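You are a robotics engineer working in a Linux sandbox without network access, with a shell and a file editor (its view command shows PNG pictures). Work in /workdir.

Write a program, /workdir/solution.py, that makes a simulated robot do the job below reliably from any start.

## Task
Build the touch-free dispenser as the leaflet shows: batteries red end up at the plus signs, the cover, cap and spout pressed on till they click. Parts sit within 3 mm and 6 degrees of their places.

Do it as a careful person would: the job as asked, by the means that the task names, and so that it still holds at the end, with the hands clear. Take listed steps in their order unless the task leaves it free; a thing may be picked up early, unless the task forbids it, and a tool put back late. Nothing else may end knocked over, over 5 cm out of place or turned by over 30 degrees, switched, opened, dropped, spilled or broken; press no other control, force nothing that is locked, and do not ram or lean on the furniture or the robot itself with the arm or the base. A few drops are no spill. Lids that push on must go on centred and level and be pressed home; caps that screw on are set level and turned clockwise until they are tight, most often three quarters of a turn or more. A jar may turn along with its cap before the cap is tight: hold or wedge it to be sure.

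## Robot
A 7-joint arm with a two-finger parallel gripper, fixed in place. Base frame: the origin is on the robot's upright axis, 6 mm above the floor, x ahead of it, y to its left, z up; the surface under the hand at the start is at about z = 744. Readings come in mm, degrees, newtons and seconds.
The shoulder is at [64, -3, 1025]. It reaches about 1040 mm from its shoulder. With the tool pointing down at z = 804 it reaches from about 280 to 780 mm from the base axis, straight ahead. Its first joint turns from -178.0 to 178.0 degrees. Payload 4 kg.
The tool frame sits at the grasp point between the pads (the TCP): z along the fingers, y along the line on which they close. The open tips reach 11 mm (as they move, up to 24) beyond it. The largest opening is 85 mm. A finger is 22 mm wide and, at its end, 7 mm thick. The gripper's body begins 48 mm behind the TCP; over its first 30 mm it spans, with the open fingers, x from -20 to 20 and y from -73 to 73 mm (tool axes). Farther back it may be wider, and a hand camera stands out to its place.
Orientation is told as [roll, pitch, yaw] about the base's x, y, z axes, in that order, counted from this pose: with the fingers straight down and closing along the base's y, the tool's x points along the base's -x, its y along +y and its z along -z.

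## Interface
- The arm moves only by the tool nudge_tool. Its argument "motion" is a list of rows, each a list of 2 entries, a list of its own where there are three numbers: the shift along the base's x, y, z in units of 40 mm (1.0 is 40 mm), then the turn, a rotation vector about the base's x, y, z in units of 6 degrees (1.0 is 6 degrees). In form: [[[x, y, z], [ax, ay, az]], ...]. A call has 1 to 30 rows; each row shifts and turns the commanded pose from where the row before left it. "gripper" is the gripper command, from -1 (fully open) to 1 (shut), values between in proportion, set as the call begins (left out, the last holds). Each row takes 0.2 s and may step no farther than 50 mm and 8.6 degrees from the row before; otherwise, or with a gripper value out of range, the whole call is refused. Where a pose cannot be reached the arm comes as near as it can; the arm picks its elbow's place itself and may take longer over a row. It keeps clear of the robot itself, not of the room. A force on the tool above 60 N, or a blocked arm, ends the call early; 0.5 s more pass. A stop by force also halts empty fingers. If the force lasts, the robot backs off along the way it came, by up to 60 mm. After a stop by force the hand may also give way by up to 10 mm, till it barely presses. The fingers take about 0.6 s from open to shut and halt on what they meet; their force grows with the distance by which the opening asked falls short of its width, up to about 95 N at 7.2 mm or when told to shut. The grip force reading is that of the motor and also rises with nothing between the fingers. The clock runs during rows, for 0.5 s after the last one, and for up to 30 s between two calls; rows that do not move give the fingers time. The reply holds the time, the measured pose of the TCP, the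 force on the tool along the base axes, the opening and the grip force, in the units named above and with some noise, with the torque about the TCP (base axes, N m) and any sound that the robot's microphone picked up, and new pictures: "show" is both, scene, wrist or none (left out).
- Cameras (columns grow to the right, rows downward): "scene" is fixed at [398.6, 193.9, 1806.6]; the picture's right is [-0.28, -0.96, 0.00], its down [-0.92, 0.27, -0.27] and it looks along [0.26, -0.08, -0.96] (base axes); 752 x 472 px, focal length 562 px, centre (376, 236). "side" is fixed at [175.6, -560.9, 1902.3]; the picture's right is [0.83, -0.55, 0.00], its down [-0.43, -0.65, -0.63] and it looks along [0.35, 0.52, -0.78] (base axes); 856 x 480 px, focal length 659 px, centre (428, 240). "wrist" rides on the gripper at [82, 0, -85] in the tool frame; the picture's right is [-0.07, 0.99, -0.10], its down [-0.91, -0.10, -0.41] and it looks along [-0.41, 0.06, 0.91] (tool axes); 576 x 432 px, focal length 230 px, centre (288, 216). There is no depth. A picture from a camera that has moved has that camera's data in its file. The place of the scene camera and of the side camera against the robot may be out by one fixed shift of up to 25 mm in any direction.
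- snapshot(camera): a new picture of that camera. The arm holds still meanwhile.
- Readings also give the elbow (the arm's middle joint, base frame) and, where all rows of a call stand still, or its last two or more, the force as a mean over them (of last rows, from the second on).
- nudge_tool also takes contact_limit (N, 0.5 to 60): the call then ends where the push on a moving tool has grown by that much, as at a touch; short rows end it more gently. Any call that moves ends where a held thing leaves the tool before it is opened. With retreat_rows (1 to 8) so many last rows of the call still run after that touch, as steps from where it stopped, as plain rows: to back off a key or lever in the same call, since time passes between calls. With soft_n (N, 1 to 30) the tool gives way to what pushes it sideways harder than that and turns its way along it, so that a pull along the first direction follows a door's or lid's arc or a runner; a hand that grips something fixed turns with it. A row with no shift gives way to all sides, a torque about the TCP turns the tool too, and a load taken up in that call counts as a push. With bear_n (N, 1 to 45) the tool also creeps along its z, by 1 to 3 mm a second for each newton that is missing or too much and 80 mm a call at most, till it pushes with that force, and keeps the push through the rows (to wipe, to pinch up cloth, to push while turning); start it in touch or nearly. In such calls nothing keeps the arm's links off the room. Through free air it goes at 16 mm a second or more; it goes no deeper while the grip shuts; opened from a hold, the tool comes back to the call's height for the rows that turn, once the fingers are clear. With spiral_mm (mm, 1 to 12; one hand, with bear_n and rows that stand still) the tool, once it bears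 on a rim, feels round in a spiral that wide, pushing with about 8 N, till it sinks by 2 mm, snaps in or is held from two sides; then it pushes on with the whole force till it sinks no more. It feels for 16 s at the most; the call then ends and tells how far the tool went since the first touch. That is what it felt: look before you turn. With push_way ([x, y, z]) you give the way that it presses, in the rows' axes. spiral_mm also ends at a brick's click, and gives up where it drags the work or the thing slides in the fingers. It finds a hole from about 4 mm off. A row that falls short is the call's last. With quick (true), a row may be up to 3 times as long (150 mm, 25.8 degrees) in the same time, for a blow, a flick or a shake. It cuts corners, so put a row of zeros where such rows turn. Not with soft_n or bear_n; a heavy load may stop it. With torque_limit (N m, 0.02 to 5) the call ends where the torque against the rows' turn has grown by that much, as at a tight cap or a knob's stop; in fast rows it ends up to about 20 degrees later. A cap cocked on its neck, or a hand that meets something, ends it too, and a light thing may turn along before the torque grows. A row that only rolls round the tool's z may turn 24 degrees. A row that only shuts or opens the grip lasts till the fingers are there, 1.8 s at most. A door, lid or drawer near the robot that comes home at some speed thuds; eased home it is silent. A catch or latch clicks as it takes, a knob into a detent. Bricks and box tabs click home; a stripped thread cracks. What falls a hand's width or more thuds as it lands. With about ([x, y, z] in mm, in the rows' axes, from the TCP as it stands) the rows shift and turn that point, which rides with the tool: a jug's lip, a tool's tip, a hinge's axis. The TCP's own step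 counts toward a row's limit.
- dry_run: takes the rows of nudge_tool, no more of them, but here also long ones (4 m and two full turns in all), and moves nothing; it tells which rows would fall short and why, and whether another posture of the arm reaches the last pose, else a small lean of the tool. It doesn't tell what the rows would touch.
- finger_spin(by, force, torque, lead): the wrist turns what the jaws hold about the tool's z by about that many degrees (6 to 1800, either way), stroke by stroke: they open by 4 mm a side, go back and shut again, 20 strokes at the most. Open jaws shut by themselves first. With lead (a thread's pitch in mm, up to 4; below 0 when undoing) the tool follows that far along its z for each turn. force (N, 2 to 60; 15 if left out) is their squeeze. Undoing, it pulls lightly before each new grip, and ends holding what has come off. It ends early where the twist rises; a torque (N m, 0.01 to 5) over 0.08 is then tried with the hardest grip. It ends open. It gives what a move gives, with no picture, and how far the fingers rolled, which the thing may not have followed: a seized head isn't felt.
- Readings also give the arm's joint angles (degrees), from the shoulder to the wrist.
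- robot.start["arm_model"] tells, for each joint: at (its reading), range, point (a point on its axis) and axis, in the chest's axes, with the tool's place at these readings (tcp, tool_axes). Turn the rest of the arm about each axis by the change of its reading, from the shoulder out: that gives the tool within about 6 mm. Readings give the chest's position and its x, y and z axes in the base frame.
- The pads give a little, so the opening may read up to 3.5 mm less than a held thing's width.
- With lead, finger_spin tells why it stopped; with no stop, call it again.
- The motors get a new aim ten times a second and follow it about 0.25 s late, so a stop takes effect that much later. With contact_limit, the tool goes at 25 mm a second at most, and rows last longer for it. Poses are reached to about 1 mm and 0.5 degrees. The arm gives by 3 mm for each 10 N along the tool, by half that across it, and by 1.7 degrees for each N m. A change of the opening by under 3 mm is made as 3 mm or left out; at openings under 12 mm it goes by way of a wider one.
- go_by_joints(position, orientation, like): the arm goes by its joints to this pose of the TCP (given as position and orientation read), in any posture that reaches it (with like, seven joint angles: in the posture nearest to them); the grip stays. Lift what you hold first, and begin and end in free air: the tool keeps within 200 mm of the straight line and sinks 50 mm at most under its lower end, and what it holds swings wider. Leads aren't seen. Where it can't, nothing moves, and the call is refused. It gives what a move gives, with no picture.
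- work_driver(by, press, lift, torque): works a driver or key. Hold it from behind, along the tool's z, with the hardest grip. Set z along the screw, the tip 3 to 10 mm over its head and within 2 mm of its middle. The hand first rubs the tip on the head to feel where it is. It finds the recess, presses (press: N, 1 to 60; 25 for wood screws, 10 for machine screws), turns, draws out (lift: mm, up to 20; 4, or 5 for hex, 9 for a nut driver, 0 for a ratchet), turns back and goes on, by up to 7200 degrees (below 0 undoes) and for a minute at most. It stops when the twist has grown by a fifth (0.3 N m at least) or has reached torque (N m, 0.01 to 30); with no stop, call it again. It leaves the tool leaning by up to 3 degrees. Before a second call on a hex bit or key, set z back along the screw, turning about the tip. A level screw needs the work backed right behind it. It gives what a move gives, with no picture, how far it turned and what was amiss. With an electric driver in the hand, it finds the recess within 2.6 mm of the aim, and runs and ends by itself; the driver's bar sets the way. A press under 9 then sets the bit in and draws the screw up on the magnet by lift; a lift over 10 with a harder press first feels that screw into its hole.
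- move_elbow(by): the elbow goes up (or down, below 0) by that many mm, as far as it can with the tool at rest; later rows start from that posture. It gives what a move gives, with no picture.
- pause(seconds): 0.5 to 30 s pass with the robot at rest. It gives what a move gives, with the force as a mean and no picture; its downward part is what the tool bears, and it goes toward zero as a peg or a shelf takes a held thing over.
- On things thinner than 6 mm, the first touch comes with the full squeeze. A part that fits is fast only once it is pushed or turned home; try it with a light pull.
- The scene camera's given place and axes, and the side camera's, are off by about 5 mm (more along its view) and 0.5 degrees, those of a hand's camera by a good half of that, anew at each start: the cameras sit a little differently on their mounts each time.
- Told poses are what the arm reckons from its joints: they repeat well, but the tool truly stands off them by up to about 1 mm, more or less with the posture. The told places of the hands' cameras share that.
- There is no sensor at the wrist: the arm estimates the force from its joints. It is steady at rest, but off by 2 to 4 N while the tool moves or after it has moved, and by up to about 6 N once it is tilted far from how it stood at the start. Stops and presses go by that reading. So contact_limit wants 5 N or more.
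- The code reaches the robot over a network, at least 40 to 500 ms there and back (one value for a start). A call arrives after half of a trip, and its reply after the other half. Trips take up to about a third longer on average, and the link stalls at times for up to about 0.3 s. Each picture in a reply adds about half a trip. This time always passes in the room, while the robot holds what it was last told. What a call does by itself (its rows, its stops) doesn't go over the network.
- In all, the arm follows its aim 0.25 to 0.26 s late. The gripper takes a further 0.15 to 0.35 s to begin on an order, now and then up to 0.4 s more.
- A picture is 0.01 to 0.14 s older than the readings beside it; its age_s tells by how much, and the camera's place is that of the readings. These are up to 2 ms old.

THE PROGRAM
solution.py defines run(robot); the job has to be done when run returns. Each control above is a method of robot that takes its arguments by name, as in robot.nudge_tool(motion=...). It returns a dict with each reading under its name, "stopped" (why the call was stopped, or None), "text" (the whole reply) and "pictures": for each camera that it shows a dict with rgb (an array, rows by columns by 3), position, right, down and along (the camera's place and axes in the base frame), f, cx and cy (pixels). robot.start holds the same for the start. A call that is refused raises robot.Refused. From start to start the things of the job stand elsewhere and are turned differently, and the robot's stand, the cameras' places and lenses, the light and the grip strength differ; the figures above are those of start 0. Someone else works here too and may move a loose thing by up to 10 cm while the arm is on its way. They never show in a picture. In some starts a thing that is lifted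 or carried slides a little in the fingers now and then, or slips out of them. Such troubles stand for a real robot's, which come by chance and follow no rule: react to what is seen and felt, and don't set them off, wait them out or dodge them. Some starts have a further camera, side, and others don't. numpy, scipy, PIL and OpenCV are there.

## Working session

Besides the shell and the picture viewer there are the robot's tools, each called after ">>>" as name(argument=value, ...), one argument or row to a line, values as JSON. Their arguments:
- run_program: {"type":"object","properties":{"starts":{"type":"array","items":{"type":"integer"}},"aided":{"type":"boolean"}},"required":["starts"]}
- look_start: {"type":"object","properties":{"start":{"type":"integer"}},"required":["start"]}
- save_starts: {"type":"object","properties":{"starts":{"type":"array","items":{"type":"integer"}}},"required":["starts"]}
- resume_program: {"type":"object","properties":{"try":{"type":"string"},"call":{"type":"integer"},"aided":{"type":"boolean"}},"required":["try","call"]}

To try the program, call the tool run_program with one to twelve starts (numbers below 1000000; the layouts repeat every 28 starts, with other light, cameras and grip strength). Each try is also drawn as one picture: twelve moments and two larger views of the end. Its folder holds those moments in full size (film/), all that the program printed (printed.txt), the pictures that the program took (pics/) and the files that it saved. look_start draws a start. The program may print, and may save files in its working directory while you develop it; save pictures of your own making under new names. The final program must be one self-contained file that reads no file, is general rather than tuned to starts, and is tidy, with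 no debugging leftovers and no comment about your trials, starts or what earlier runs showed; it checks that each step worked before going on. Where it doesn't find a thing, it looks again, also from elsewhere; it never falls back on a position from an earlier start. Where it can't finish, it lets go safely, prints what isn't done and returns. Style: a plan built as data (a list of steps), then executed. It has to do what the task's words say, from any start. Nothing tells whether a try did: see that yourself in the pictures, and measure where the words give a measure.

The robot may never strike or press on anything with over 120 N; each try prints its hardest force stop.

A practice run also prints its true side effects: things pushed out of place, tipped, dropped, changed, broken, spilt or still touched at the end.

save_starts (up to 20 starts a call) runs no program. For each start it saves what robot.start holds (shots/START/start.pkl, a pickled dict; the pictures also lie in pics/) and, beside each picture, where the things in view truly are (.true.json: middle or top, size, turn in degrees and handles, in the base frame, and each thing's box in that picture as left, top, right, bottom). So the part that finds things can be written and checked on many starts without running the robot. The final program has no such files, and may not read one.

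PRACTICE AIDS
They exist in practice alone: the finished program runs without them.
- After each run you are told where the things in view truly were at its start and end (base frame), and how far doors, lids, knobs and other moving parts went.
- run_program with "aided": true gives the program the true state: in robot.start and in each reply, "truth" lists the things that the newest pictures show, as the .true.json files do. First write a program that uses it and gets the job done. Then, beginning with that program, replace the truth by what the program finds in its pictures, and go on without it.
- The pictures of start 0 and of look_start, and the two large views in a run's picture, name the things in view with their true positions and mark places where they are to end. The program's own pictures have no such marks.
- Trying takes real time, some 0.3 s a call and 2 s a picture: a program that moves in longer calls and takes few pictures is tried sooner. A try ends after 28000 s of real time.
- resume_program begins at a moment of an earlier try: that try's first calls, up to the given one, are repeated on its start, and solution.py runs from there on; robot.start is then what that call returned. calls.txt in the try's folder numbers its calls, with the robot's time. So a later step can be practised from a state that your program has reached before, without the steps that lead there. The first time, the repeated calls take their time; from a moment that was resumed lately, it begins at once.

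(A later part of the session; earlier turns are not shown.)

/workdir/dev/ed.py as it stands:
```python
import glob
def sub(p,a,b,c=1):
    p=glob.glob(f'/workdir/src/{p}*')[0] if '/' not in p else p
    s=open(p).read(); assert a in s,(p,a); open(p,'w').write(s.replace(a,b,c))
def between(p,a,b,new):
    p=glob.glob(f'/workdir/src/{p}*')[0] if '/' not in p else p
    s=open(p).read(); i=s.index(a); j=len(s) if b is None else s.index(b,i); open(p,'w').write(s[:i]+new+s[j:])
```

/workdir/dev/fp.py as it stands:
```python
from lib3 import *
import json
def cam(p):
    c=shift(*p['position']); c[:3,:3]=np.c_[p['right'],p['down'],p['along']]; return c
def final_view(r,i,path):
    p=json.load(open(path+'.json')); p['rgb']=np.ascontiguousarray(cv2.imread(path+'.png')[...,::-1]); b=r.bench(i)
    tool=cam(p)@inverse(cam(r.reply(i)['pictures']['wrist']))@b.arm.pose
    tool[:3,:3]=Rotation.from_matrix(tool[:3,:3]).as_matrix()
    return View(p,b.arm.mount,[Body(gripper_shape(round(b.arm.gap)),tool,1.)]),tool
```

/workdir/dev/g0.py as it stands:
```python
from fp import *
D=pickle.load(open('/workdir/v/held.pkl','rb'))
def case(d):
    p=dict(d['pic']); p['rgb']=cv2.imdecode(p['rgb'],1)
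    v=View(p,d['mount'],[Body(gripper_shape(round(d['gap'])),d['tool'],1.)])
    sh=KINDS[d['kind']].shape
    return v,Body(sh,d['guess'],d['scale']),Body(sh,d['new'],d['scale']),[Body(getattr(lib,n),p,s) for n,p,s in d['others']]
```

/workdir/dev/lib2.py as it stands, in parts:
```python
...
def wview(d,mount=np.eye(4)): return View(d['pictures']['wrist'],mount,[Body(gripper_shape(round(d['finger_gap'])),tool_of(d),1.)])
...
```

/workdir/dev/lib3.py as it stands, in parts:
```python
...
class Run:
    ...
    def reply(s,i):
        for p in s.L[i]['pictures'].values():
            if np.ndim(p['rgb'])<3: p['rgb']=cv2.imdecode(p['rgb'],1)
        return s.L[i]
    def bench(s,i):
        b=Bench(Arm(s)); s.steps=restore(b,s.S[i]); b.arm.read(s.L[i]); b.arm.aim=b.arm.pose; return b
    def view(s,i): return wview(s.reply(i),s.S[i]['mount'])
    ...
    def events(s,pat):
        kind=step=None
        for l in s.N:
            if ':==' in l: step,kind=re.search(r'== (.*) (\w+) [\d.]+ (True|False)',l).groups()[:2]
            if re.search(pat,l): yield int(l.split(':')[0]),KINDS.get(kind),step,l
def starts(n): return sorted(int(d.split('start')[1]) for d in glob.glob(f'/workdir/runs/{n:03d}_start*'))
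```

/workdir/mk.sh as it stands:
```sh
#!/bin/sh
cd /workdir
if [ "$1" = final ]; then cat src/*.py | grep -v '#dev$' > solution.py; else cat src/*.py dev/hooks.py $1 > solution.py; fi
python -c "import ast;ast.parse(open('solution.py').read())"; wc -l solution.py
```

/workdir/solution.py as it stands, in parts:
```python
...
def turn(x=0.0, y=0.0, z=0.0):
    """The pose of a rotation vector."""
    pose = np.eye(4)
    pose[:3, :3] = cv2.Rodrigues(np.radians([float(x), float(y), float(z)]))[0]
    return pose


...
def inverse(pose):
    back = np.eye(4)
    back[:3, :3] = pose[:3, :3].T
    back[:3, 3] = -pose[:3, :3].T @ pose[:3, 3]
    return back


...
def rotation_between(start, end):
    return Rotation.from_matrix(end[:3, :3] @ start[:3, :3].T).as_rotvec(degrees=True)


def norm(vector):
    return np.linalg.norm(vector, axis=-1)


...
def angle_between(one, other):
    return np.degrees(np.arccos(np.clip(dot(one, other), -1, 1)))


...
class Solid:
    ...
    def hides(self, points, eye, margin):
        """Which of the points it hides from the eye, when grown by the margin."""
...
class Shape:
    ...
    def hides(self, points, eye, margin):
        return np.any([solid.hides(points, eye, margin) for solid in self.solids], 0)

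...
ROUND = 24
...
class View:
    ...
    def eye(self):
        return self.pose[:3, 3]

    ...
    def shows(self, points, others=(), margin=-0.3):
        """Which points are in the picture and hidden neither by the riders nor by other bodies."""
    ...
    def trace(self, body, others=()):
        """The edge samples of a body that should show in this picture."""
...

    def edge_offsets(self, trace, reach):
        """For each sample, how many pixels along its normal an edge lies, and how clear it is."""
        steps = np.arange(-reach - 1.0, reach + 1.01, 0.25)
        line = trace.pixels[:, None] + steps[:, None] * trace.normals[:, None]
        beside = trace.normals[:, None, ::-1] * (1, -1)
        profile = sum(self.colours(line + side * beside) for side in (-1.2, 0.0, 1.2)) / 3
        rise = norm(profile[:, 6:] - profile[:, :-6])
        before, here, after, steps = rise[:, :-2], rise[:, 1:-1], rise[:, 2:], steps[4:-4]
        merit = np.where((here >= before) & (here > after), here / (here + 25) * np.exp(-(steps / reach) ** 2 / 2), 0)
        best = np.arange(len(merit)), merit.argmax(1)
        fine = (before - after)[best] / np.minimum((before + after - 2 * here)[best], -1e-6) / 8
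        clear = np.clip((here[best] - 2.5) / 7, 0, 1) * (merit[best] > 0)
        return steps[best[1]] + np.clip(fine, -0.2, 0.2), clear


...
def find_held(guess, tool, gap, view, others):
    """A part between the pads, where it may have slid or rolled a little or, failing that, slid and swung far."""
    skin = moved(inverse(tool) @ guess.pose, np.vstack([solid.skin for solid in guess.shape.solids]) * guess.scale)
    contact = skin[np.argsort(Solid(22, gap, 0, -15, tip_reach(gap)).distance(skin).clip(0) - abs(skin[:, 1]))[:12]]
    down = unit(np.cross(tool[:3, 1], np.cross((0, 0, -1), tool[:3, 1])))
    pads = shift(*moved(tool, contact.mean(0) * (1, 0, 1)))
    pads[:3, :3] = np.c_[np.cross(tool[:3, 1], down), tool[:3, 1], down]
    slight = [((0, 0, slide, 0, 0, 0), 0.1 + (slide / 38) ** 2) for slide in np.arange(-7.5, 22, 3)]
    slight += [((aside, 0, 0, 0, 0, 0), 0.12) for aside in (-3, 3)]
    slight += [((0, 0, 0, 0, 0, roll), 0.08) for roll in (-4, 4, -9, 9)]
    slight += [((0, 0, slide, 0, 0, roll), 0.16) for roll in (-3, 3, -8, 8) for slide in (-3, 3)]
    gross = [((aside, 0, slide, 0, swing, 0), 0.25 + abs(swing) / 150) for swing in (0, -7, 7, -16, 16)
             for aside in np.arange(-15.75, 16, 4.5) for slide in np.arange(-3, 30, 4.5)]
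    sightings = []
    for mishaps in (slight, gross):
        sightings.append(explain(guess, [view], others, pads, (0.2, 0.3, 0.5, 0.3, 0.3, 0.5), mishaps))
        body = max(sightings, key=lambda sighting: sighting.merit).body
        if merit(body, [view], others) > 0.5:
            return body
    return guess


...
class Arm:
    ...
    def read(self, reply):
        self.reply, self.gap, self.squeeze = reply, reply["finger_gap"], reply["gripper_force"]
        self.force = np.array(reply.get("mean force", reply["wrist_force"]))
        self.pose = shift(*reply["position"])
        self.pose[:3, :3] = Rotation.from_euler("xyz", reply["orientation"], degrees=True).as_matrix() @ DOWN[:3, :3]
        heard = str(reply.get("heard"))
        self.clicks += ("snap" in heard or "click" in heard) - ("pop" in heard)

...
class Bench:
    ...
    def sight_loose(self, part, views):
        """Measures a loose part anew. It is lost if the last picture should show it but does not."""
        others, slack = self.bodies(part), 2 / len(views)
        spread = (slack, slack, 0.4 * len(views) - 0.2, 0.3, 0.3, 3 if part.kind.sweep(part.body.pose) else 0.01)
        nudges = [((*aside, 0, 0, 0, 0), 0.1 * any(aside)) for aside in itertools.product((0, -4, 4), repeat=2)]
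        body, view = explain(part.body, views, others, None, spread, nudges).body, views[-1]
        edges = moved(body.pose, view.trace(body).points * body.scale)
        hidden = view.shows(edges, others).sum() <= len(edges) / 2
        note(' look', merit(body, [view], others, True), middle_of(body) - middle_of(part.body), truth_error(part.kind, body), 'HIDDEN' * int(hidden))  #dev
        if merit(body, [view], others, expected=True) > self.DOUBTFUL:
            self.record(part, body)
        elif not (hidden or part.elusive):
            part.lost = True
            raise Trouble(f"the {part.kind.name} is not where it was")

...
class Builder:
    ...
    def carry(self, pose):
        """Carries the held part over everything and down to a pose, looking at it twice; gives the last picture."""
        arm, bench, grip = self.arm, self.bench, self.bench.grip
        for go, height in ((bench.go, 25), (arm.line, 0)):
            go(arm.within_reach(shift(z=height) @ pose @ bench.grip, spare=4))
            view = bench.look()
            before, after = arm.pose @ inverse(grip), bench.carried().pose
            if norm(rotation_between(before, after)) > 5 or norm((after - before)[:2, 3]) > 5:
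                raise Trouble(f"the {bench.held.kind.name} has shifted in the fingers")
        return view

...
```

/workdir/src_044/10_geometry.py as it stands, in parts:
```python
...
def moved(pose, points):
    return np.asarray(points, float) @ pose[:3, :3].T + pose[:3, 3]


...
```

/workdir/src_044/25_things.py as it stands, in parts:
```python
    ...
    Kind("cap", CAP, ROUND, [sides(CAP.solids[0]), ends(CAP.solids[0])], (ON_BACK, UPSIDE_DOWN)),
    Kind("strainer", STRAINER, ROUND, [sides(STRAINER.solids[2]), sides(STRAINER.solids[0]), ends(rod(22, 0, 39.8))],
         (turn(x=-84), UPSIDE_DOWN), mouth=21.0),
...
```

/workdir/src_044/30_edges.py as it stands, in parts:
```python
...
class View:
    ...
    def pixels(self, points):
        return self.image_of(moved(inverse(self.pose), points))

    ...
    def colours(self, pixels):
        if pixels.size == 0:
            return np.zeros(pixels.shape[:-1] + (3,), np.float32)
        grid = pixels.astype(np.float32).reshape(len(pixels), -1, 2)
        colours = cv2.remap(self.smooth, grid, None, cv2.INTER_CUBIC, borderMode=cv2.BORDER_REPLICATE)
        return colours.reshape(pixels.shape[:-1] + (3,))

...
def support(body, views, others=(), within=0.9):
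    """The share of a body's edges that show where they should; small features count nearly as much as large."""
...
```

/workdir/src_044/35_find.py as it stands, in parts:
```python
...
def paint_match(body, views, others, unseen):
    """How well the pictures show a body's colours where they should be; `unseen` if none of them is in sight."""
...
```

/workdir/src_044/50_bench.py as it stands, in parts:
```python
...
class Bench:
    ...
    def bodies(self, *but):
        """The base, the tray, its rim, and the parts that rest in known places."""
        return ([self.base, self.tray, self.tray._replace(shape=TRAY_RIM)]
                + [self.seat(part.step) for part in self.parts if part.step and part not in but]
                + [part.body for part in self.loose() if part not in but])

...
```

View /workdir/v/kv.png

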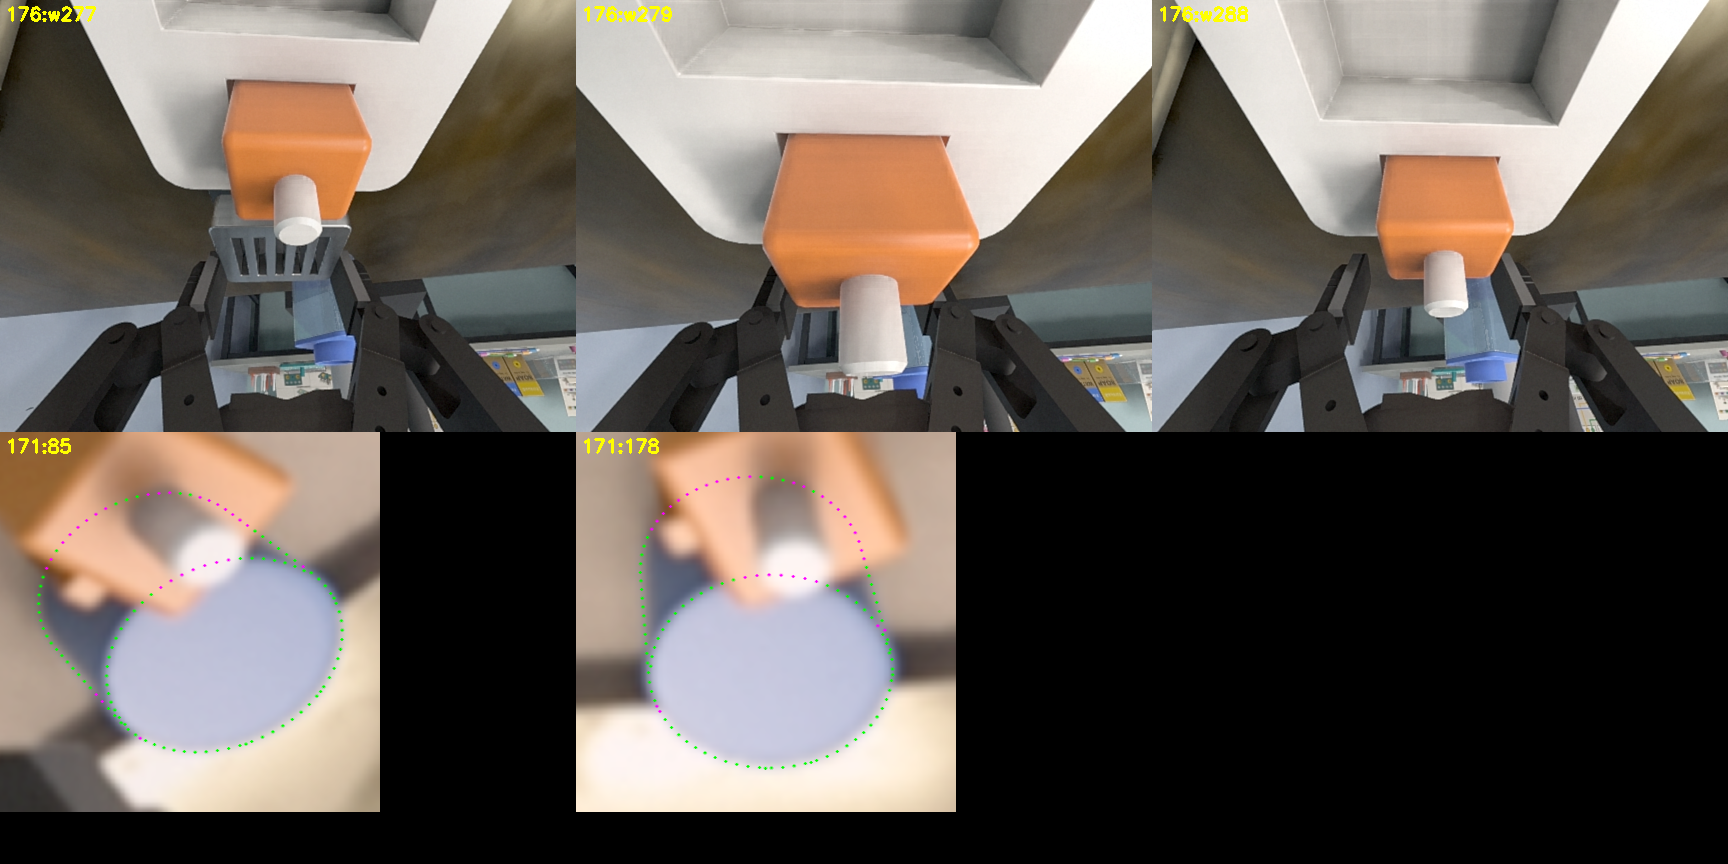

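```bash
cd /workdir && export OMP_NUM_THREADS=1 PYTHONPATH=$PYTHONPATH:dev && grep "seek\|EXAM" runs/044_start171/notes.txt | cut -c1-100 | tr '\n' ';'; echo; cat > dev/g9.py <<'E'
from fp import *
rows=[]
for n in (32,35,40,44):
    for s in starts(n):
        r=Run(n,s); i=next(r.events(':=='))[0]; 
        b=r.bench(i+1); idx=[j for j in range(i+1) if 'wrist' in (r.L[j].get('pictures') or {})]
        cal=[int(l.split(':')[0]) for l in r.N if ':calib' in l][1]
        idx=[j for j in idx if j<=cal][-3:]; vs=[wview(r.reply(j),b.arm.mount) for j in idx]
        row={}
        for p in b.parts:
            if p.lost: continue
            O=b.bodies(p); row[p.kind.name]=min(row.get(p.kind.name,(9,9)),(round(paint_match(p.body,vs,O,.2),2),round(support(p.body,vs,O),2)))
        cap=[p for p in b.parts if p.kind.name=='cap'][0].body
        c=np.median([v.colours(v.pixels(moved(cap.pose,np.array([[0,0,27.]])*cap.scale)))[0] for v in vs],0)
        row['hsv']=cv2.cvtColor(c.reshape(1,1,3).astype(np.float32),cv2.COLOR_RGB2HSV)[0,0]
        rows.append((s,row))
for k in ('battery','cover','pump','tank','strainer','cap'):
    print(k,[(s,*map(float,row[k])) for s,row in sorted((x for x in rows if k in x[1]),key=lambda x:x[1][k])[:6]])
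print([(s,row['hsv'].round(2).tolist()) for s,row in sorted(rows,key=lambda x:x[1]['hsv'][1])[:8]])
print(np.percentile([row['hsv'] for s,row in rows],[0,5,50,95,100],axis=0))
E
python3 dev/g9.py
```

```text
19:seek tank 0.82 ;19:seek spout 0.73 ;19:seek pump 0.93 ;19:seek cap 0.94 ;19:seek strainer 0.84 ;19:seek grille 0.87 ;19:seek cover 0.63 ;19:seek battery 0.86 ;19:seek battery 0.82 ;19:seek battery 0.72 ;19:seek battery 0.59 ;19:seek cover 0.63 ;19:seek battery 0.59 ;25:seek cover 0.71 ;32:seek cover 0.82 ;32:EXAMINE cover [472.41 -487.43 766.83] [30] 0.84  3.44 0.86;39:seek cover 0.31 ;39:EXAMINE cover [242.32 -669.36 814.82] [30] 0.43  52.11 0.76;45:seek battery 0.55 ;52:seek battery 0.80 ;52:EXAMINE battery [380.50 -497.39 782.28] [30] 0.80  1.72 0.60;92:seek cap 0.95 ;186:seek cap 0.93 ;
battery [(138, 0.14000000059604645, 0.74), (129, 0.25, 0.86), (134, 0.30000001192092896, 0.94), (144, 0.3100000023841858, 0.9), (133, 0.33000001311302185, 0.91), (143, 0.33000001311302185, 0.95)]
cover [(152, 0.7900000214576721, 0.78), (134, 0.800000011920929, 0.91), (157, 0.9100000262260437, 0.83), (135, 0.9399999976158142, 0.78), (140, 0.9399999976158142, 0.94), (141, 0.949999988079071, 0.7)]
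pump [(178, 0.8700000047683716, 0.94), (156, 0.9100000262260437, 0.92), (142, 0.9399999976158142, 0.86), (134, 0.9399999976158142, 0.91), (135, 0.949999988079071, 0.87), (137, 0.9599999785423279, 0.91)]
tank [(133, 0.8999999761581421, 0.73), (139, 0.9200000166893005, 0.8), (171, 0.9300000071525574, 0.82), (148, 0.9300000071525574, 0.83), (174, 0.9300000071525574, 0.93), (143, 0.9399999976158142, 0.93)]
strainer [(132, 0.9900000095367432, 0.94), (161, 0.9900000095367432, 0.94), (131, 0.9900000095367432, 0.95), (144, 0.9900000095367432, 0.95), (171, 1.0, 0.84), (133, 1.0, 0.86)]
cap [(161, 0.6399999856948853, 0.96), (133, 0.7099999785423279, 0.92), (171, 0.7200000286102295, 0.94), (129, 0.7799999713897705, 0.92), (143, 0.8399999737739563, 0.96), (125, 0.8500000238418579, 0.96)]
[(161, [211.1300048828125, 0.4399999976158142, 197.27999877929688]), (133, [221.4199981689453, 0.46000000834465027, 201.80999755859375]), (171, [216.88999938964844, 0.4699999988079071, 170.02000427246094]), (152, [211.3300018310547, 0.47999998927116394, 253.7899932861328]), (158, [215.5399932861328, 0.5099999904632568, 204.5399932861328]), (118, [218.75999450683594, 0.5099999904632568, 179.72999572753906]), (174, [220.7100067138672, 0.5099999904632568, 202.22000122070312]), (129, [221.77000427246094, 0.5099999904632568, 194.75])]
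[[209.35   0.44 165.47]
 [209.89   0.47 177.6 ]
 [215.69   0.57 209.57]
 [224.39   0.64 254.88]
 [227.17   0.65 254.98]]
```

```bash
cd /workdir && export OMP_NUM_THREADS=1 PYTHONPATH=$PYTHONPATH:dev && cat > /tmp/e.py <<'E'
from ed import *
sub('30','''    def edge_offsets(self''','''    def share_unhidden(self, body, others):
        """The share of a body's edges in this picture that no other body hides."""
        return len(self.trace(body, others).points) / max(len(self.trace(body).points), 1)

    def edge_offsets(self''')
sub('50','''        edges = moved(body.pose, view.trace(body).points * body.scale)
        hidden = view.shows(edges, others).sum() <= len(edges) / 2
''','''        hidden = view.share_unhidden(body, others) <= 0.5
''')
sub('35','''    for mishaps in (slight, gross):''','''    for mishaps, enough in ((slight, 0.5), (gross, 0.62)):''')
sub('35','''others) > 0.5:
            return body''','''others) > enough:
            return body''')
sub('35','''    skin = moved(inverse(tool) @ guess.pose''','''    if view.share_unhidden(guess, others) < 0.4:
        return guess
    skin = moved(inverse(tool) @ guess.pose''')
sub('60','''            if norm(rotation_between(before, after)) > 5 or norm((after - before)[:2, 3]) > 5:''','''            axes = slice(2 if bench.held.kind.turns == ROUND else 0, 3)
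            if angle_between(before.T[axes, :3], after.T[axes, :3]).max() > 5 or norm((after - before)[:2, 3]) > 5:''')
E
python3 /tmp/e.py; grep -n "def angle_between" -A3 src/10*.py; sed -n '/^def find_held/,/^def find_leaning/p' src/35*.py
cat > dev/g10.py <<'E'
from g0 import *
out=[]
for d in D:
    v,g,new,O=case(d); out.append((round(v.share_unhidden(g,O),2),d['kind'],d['s'],d['found']))
print(sorted(out)[:10])
A=turn(x=2,z=8);print([angle_between(np.eye(4).T[a,:3],A.T[a,:3]).max() for a in (slice(2,3),slice(0,3))])
E
python3 dev/g10.py; ./mk.sh final; awk 'length>120' solution.py; grep -n "note(\|keep(\|#dev\|open(\|pickle\|truth" solution.py; python3 -m pyflakes solution.py 2>&1 | head
```

```text
85:def angle_between(one, other):
86-    return np.degrees(np.arccos(np.clip(dot(one, other), -1, 1)))
87-
88-
def find_held(guess, tool, gap, view, others):
    """A part between the pads, where it may have slid or rolled a little or, failing that, slid and swung far."""
    if view.share_unhidden(guess, others) < 0.4:
        return guess
    skin = moved(inverse(tool) @ guess.pose, np.vstack([solid.skin for solid in guess.shape.solids]) * guess.scale)
    contact = skin[np.argsort(Solid(22, gap, 0, -15, tip_reach(gap)).distance(skin).clip(0) - abs(skin[:, 1]))[:12]]
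    down = unit(np.cross(tool[:3, 1], np.cross((0, 0, -1), tool[:3, 1])))
    pads = shift(*moved(tool, contact.mean(0) * (1, 0, 1)))
    pads[:3, :3] = np.c_[np.cross(tool[:3, 1], down), tool[:3, 1], down]
    slight = [((0, 0, slide, 0, 0, 0), 0.1 + (slide / 38) ** 2) for slide in np.arange(-7.5, 22, 3)]
    slight += [((aside, 0, 0, 0, 0, 0), 0.12) for aside in (-3, 3)]
    slight += [((0, 0, 0, 0, 0, roll), 0.08) for roll in (-4, 4, -9, 9)]
    slight += [((0, 0, slide, 0, 0, roll), 0.16) for roll in (-3, 3, -8, 8) for slide in (-3, 3)]
    gross = [((aside, 0, slide, 0, swing, 0), 0.25 + abs(swing) / 150) for swing in (0, -7, 7, -16, 16)
             for aside in np.arange(-15.75, 16, 4.5) for slide in np.arange(-3, 30, 4.5)]
    sightings = []
    for mishaps, enough in ((slight, 0.5), (gross, 0.62)):
        sightings.append(explain(guess, [view], others, pads, (0.2, 0.3, 0.5, 0.3, 0.3, 0.5), mishaps))
        body = max(sightings, key=lambda sighting: sighting.merit).body
        if merit(body, [view], others) > enough:
            return body
    return guess


def find_leaning(guess, views, others):
[(0.0, 'grille', 148, 0.26), (0.16, 'grille', 120, 0.31), (0.35, 'grille', 154, 0.77), (0.43, 'grille', 126, 0.92), (0.54, 'grille', 155, 0.96), (0.57, 'grille', 158, 0.99), (0.61, 'grille', 122, 0.75), (0.61, 'grille', 152, 0.88), (0.66, 'grille', 150, 0.97), (0.75, 'grille', 130, 0.97)]
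[np.float64(1.9983755718991285), np.float64(8.24621125123531)]
1835 solution.py
python3.13: No module named pyflakes
```

```bash
cd /workdir && python3 - <<'E'
import ast,re,builtins,symtable
src=open('solution.py').read(); t=ast.parse(src)
names=[n.name for n in ast.walk(t) if isinstance(n,(ast.FunctionDef,ast.ClassDef))]+[x.id for n in t.body if isinstance(n,ast.Assign) for x in ast.walk(n.targets[0]) if isinstance(x,ast.Name)]
print('unused',[n for n in set(names) if len(re.findall(r'\b'+n+r'\b',src))<2])
g={}; exec(compile(src,'s','exec'),g)
def walk(s):
    for x in s.get_symbols():
        if x.is_global() and x.is_referenced() and x.get_name() not in g and not hasattr(builtins,x.get_name()): print('unbound',s.get_name(),x.get_name())
    for c in s.get_children(): walk(c)
walk(symtable.symtable(src,'s','exec'))
E
sed -n 1,28p solution.py; cp solution.py v/final_045.py
```

```text
unused ['run']
unbound top x
unbound top y
unbound top kind
"""Builds the touch-free dispenser in the order of its leaflet.

The parts are found by fitting their known shapes to the edges in the wrist
camera's pictures. Lengths are in mm, angles in degrees, forces in N; a pose is
a 4 x 4 matrix in the robot's base frame unless its name says otherwise.
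"""
import functools
import itertools
from collections import namedtuple
from dataclasses import dataclass

import cv2
import numpy as np
from scipy.spatial.transform import Rotation


# ------------------------------------------------------------------ geometry

def shift(x=0.0, y=0.0, z=0.0):
    pose = np.eye(4)
    pose[:3, 3] = x, y, z
    return pose


def turn(x=0.0, y=0.0, z=0.0):
    """The pose of a rotation vector."""
    pose = np.eye(4)
    pose[:3, :3] = cv2.Rodrigues(np.radians([float(x), float(y), float(z)]))[0]
```

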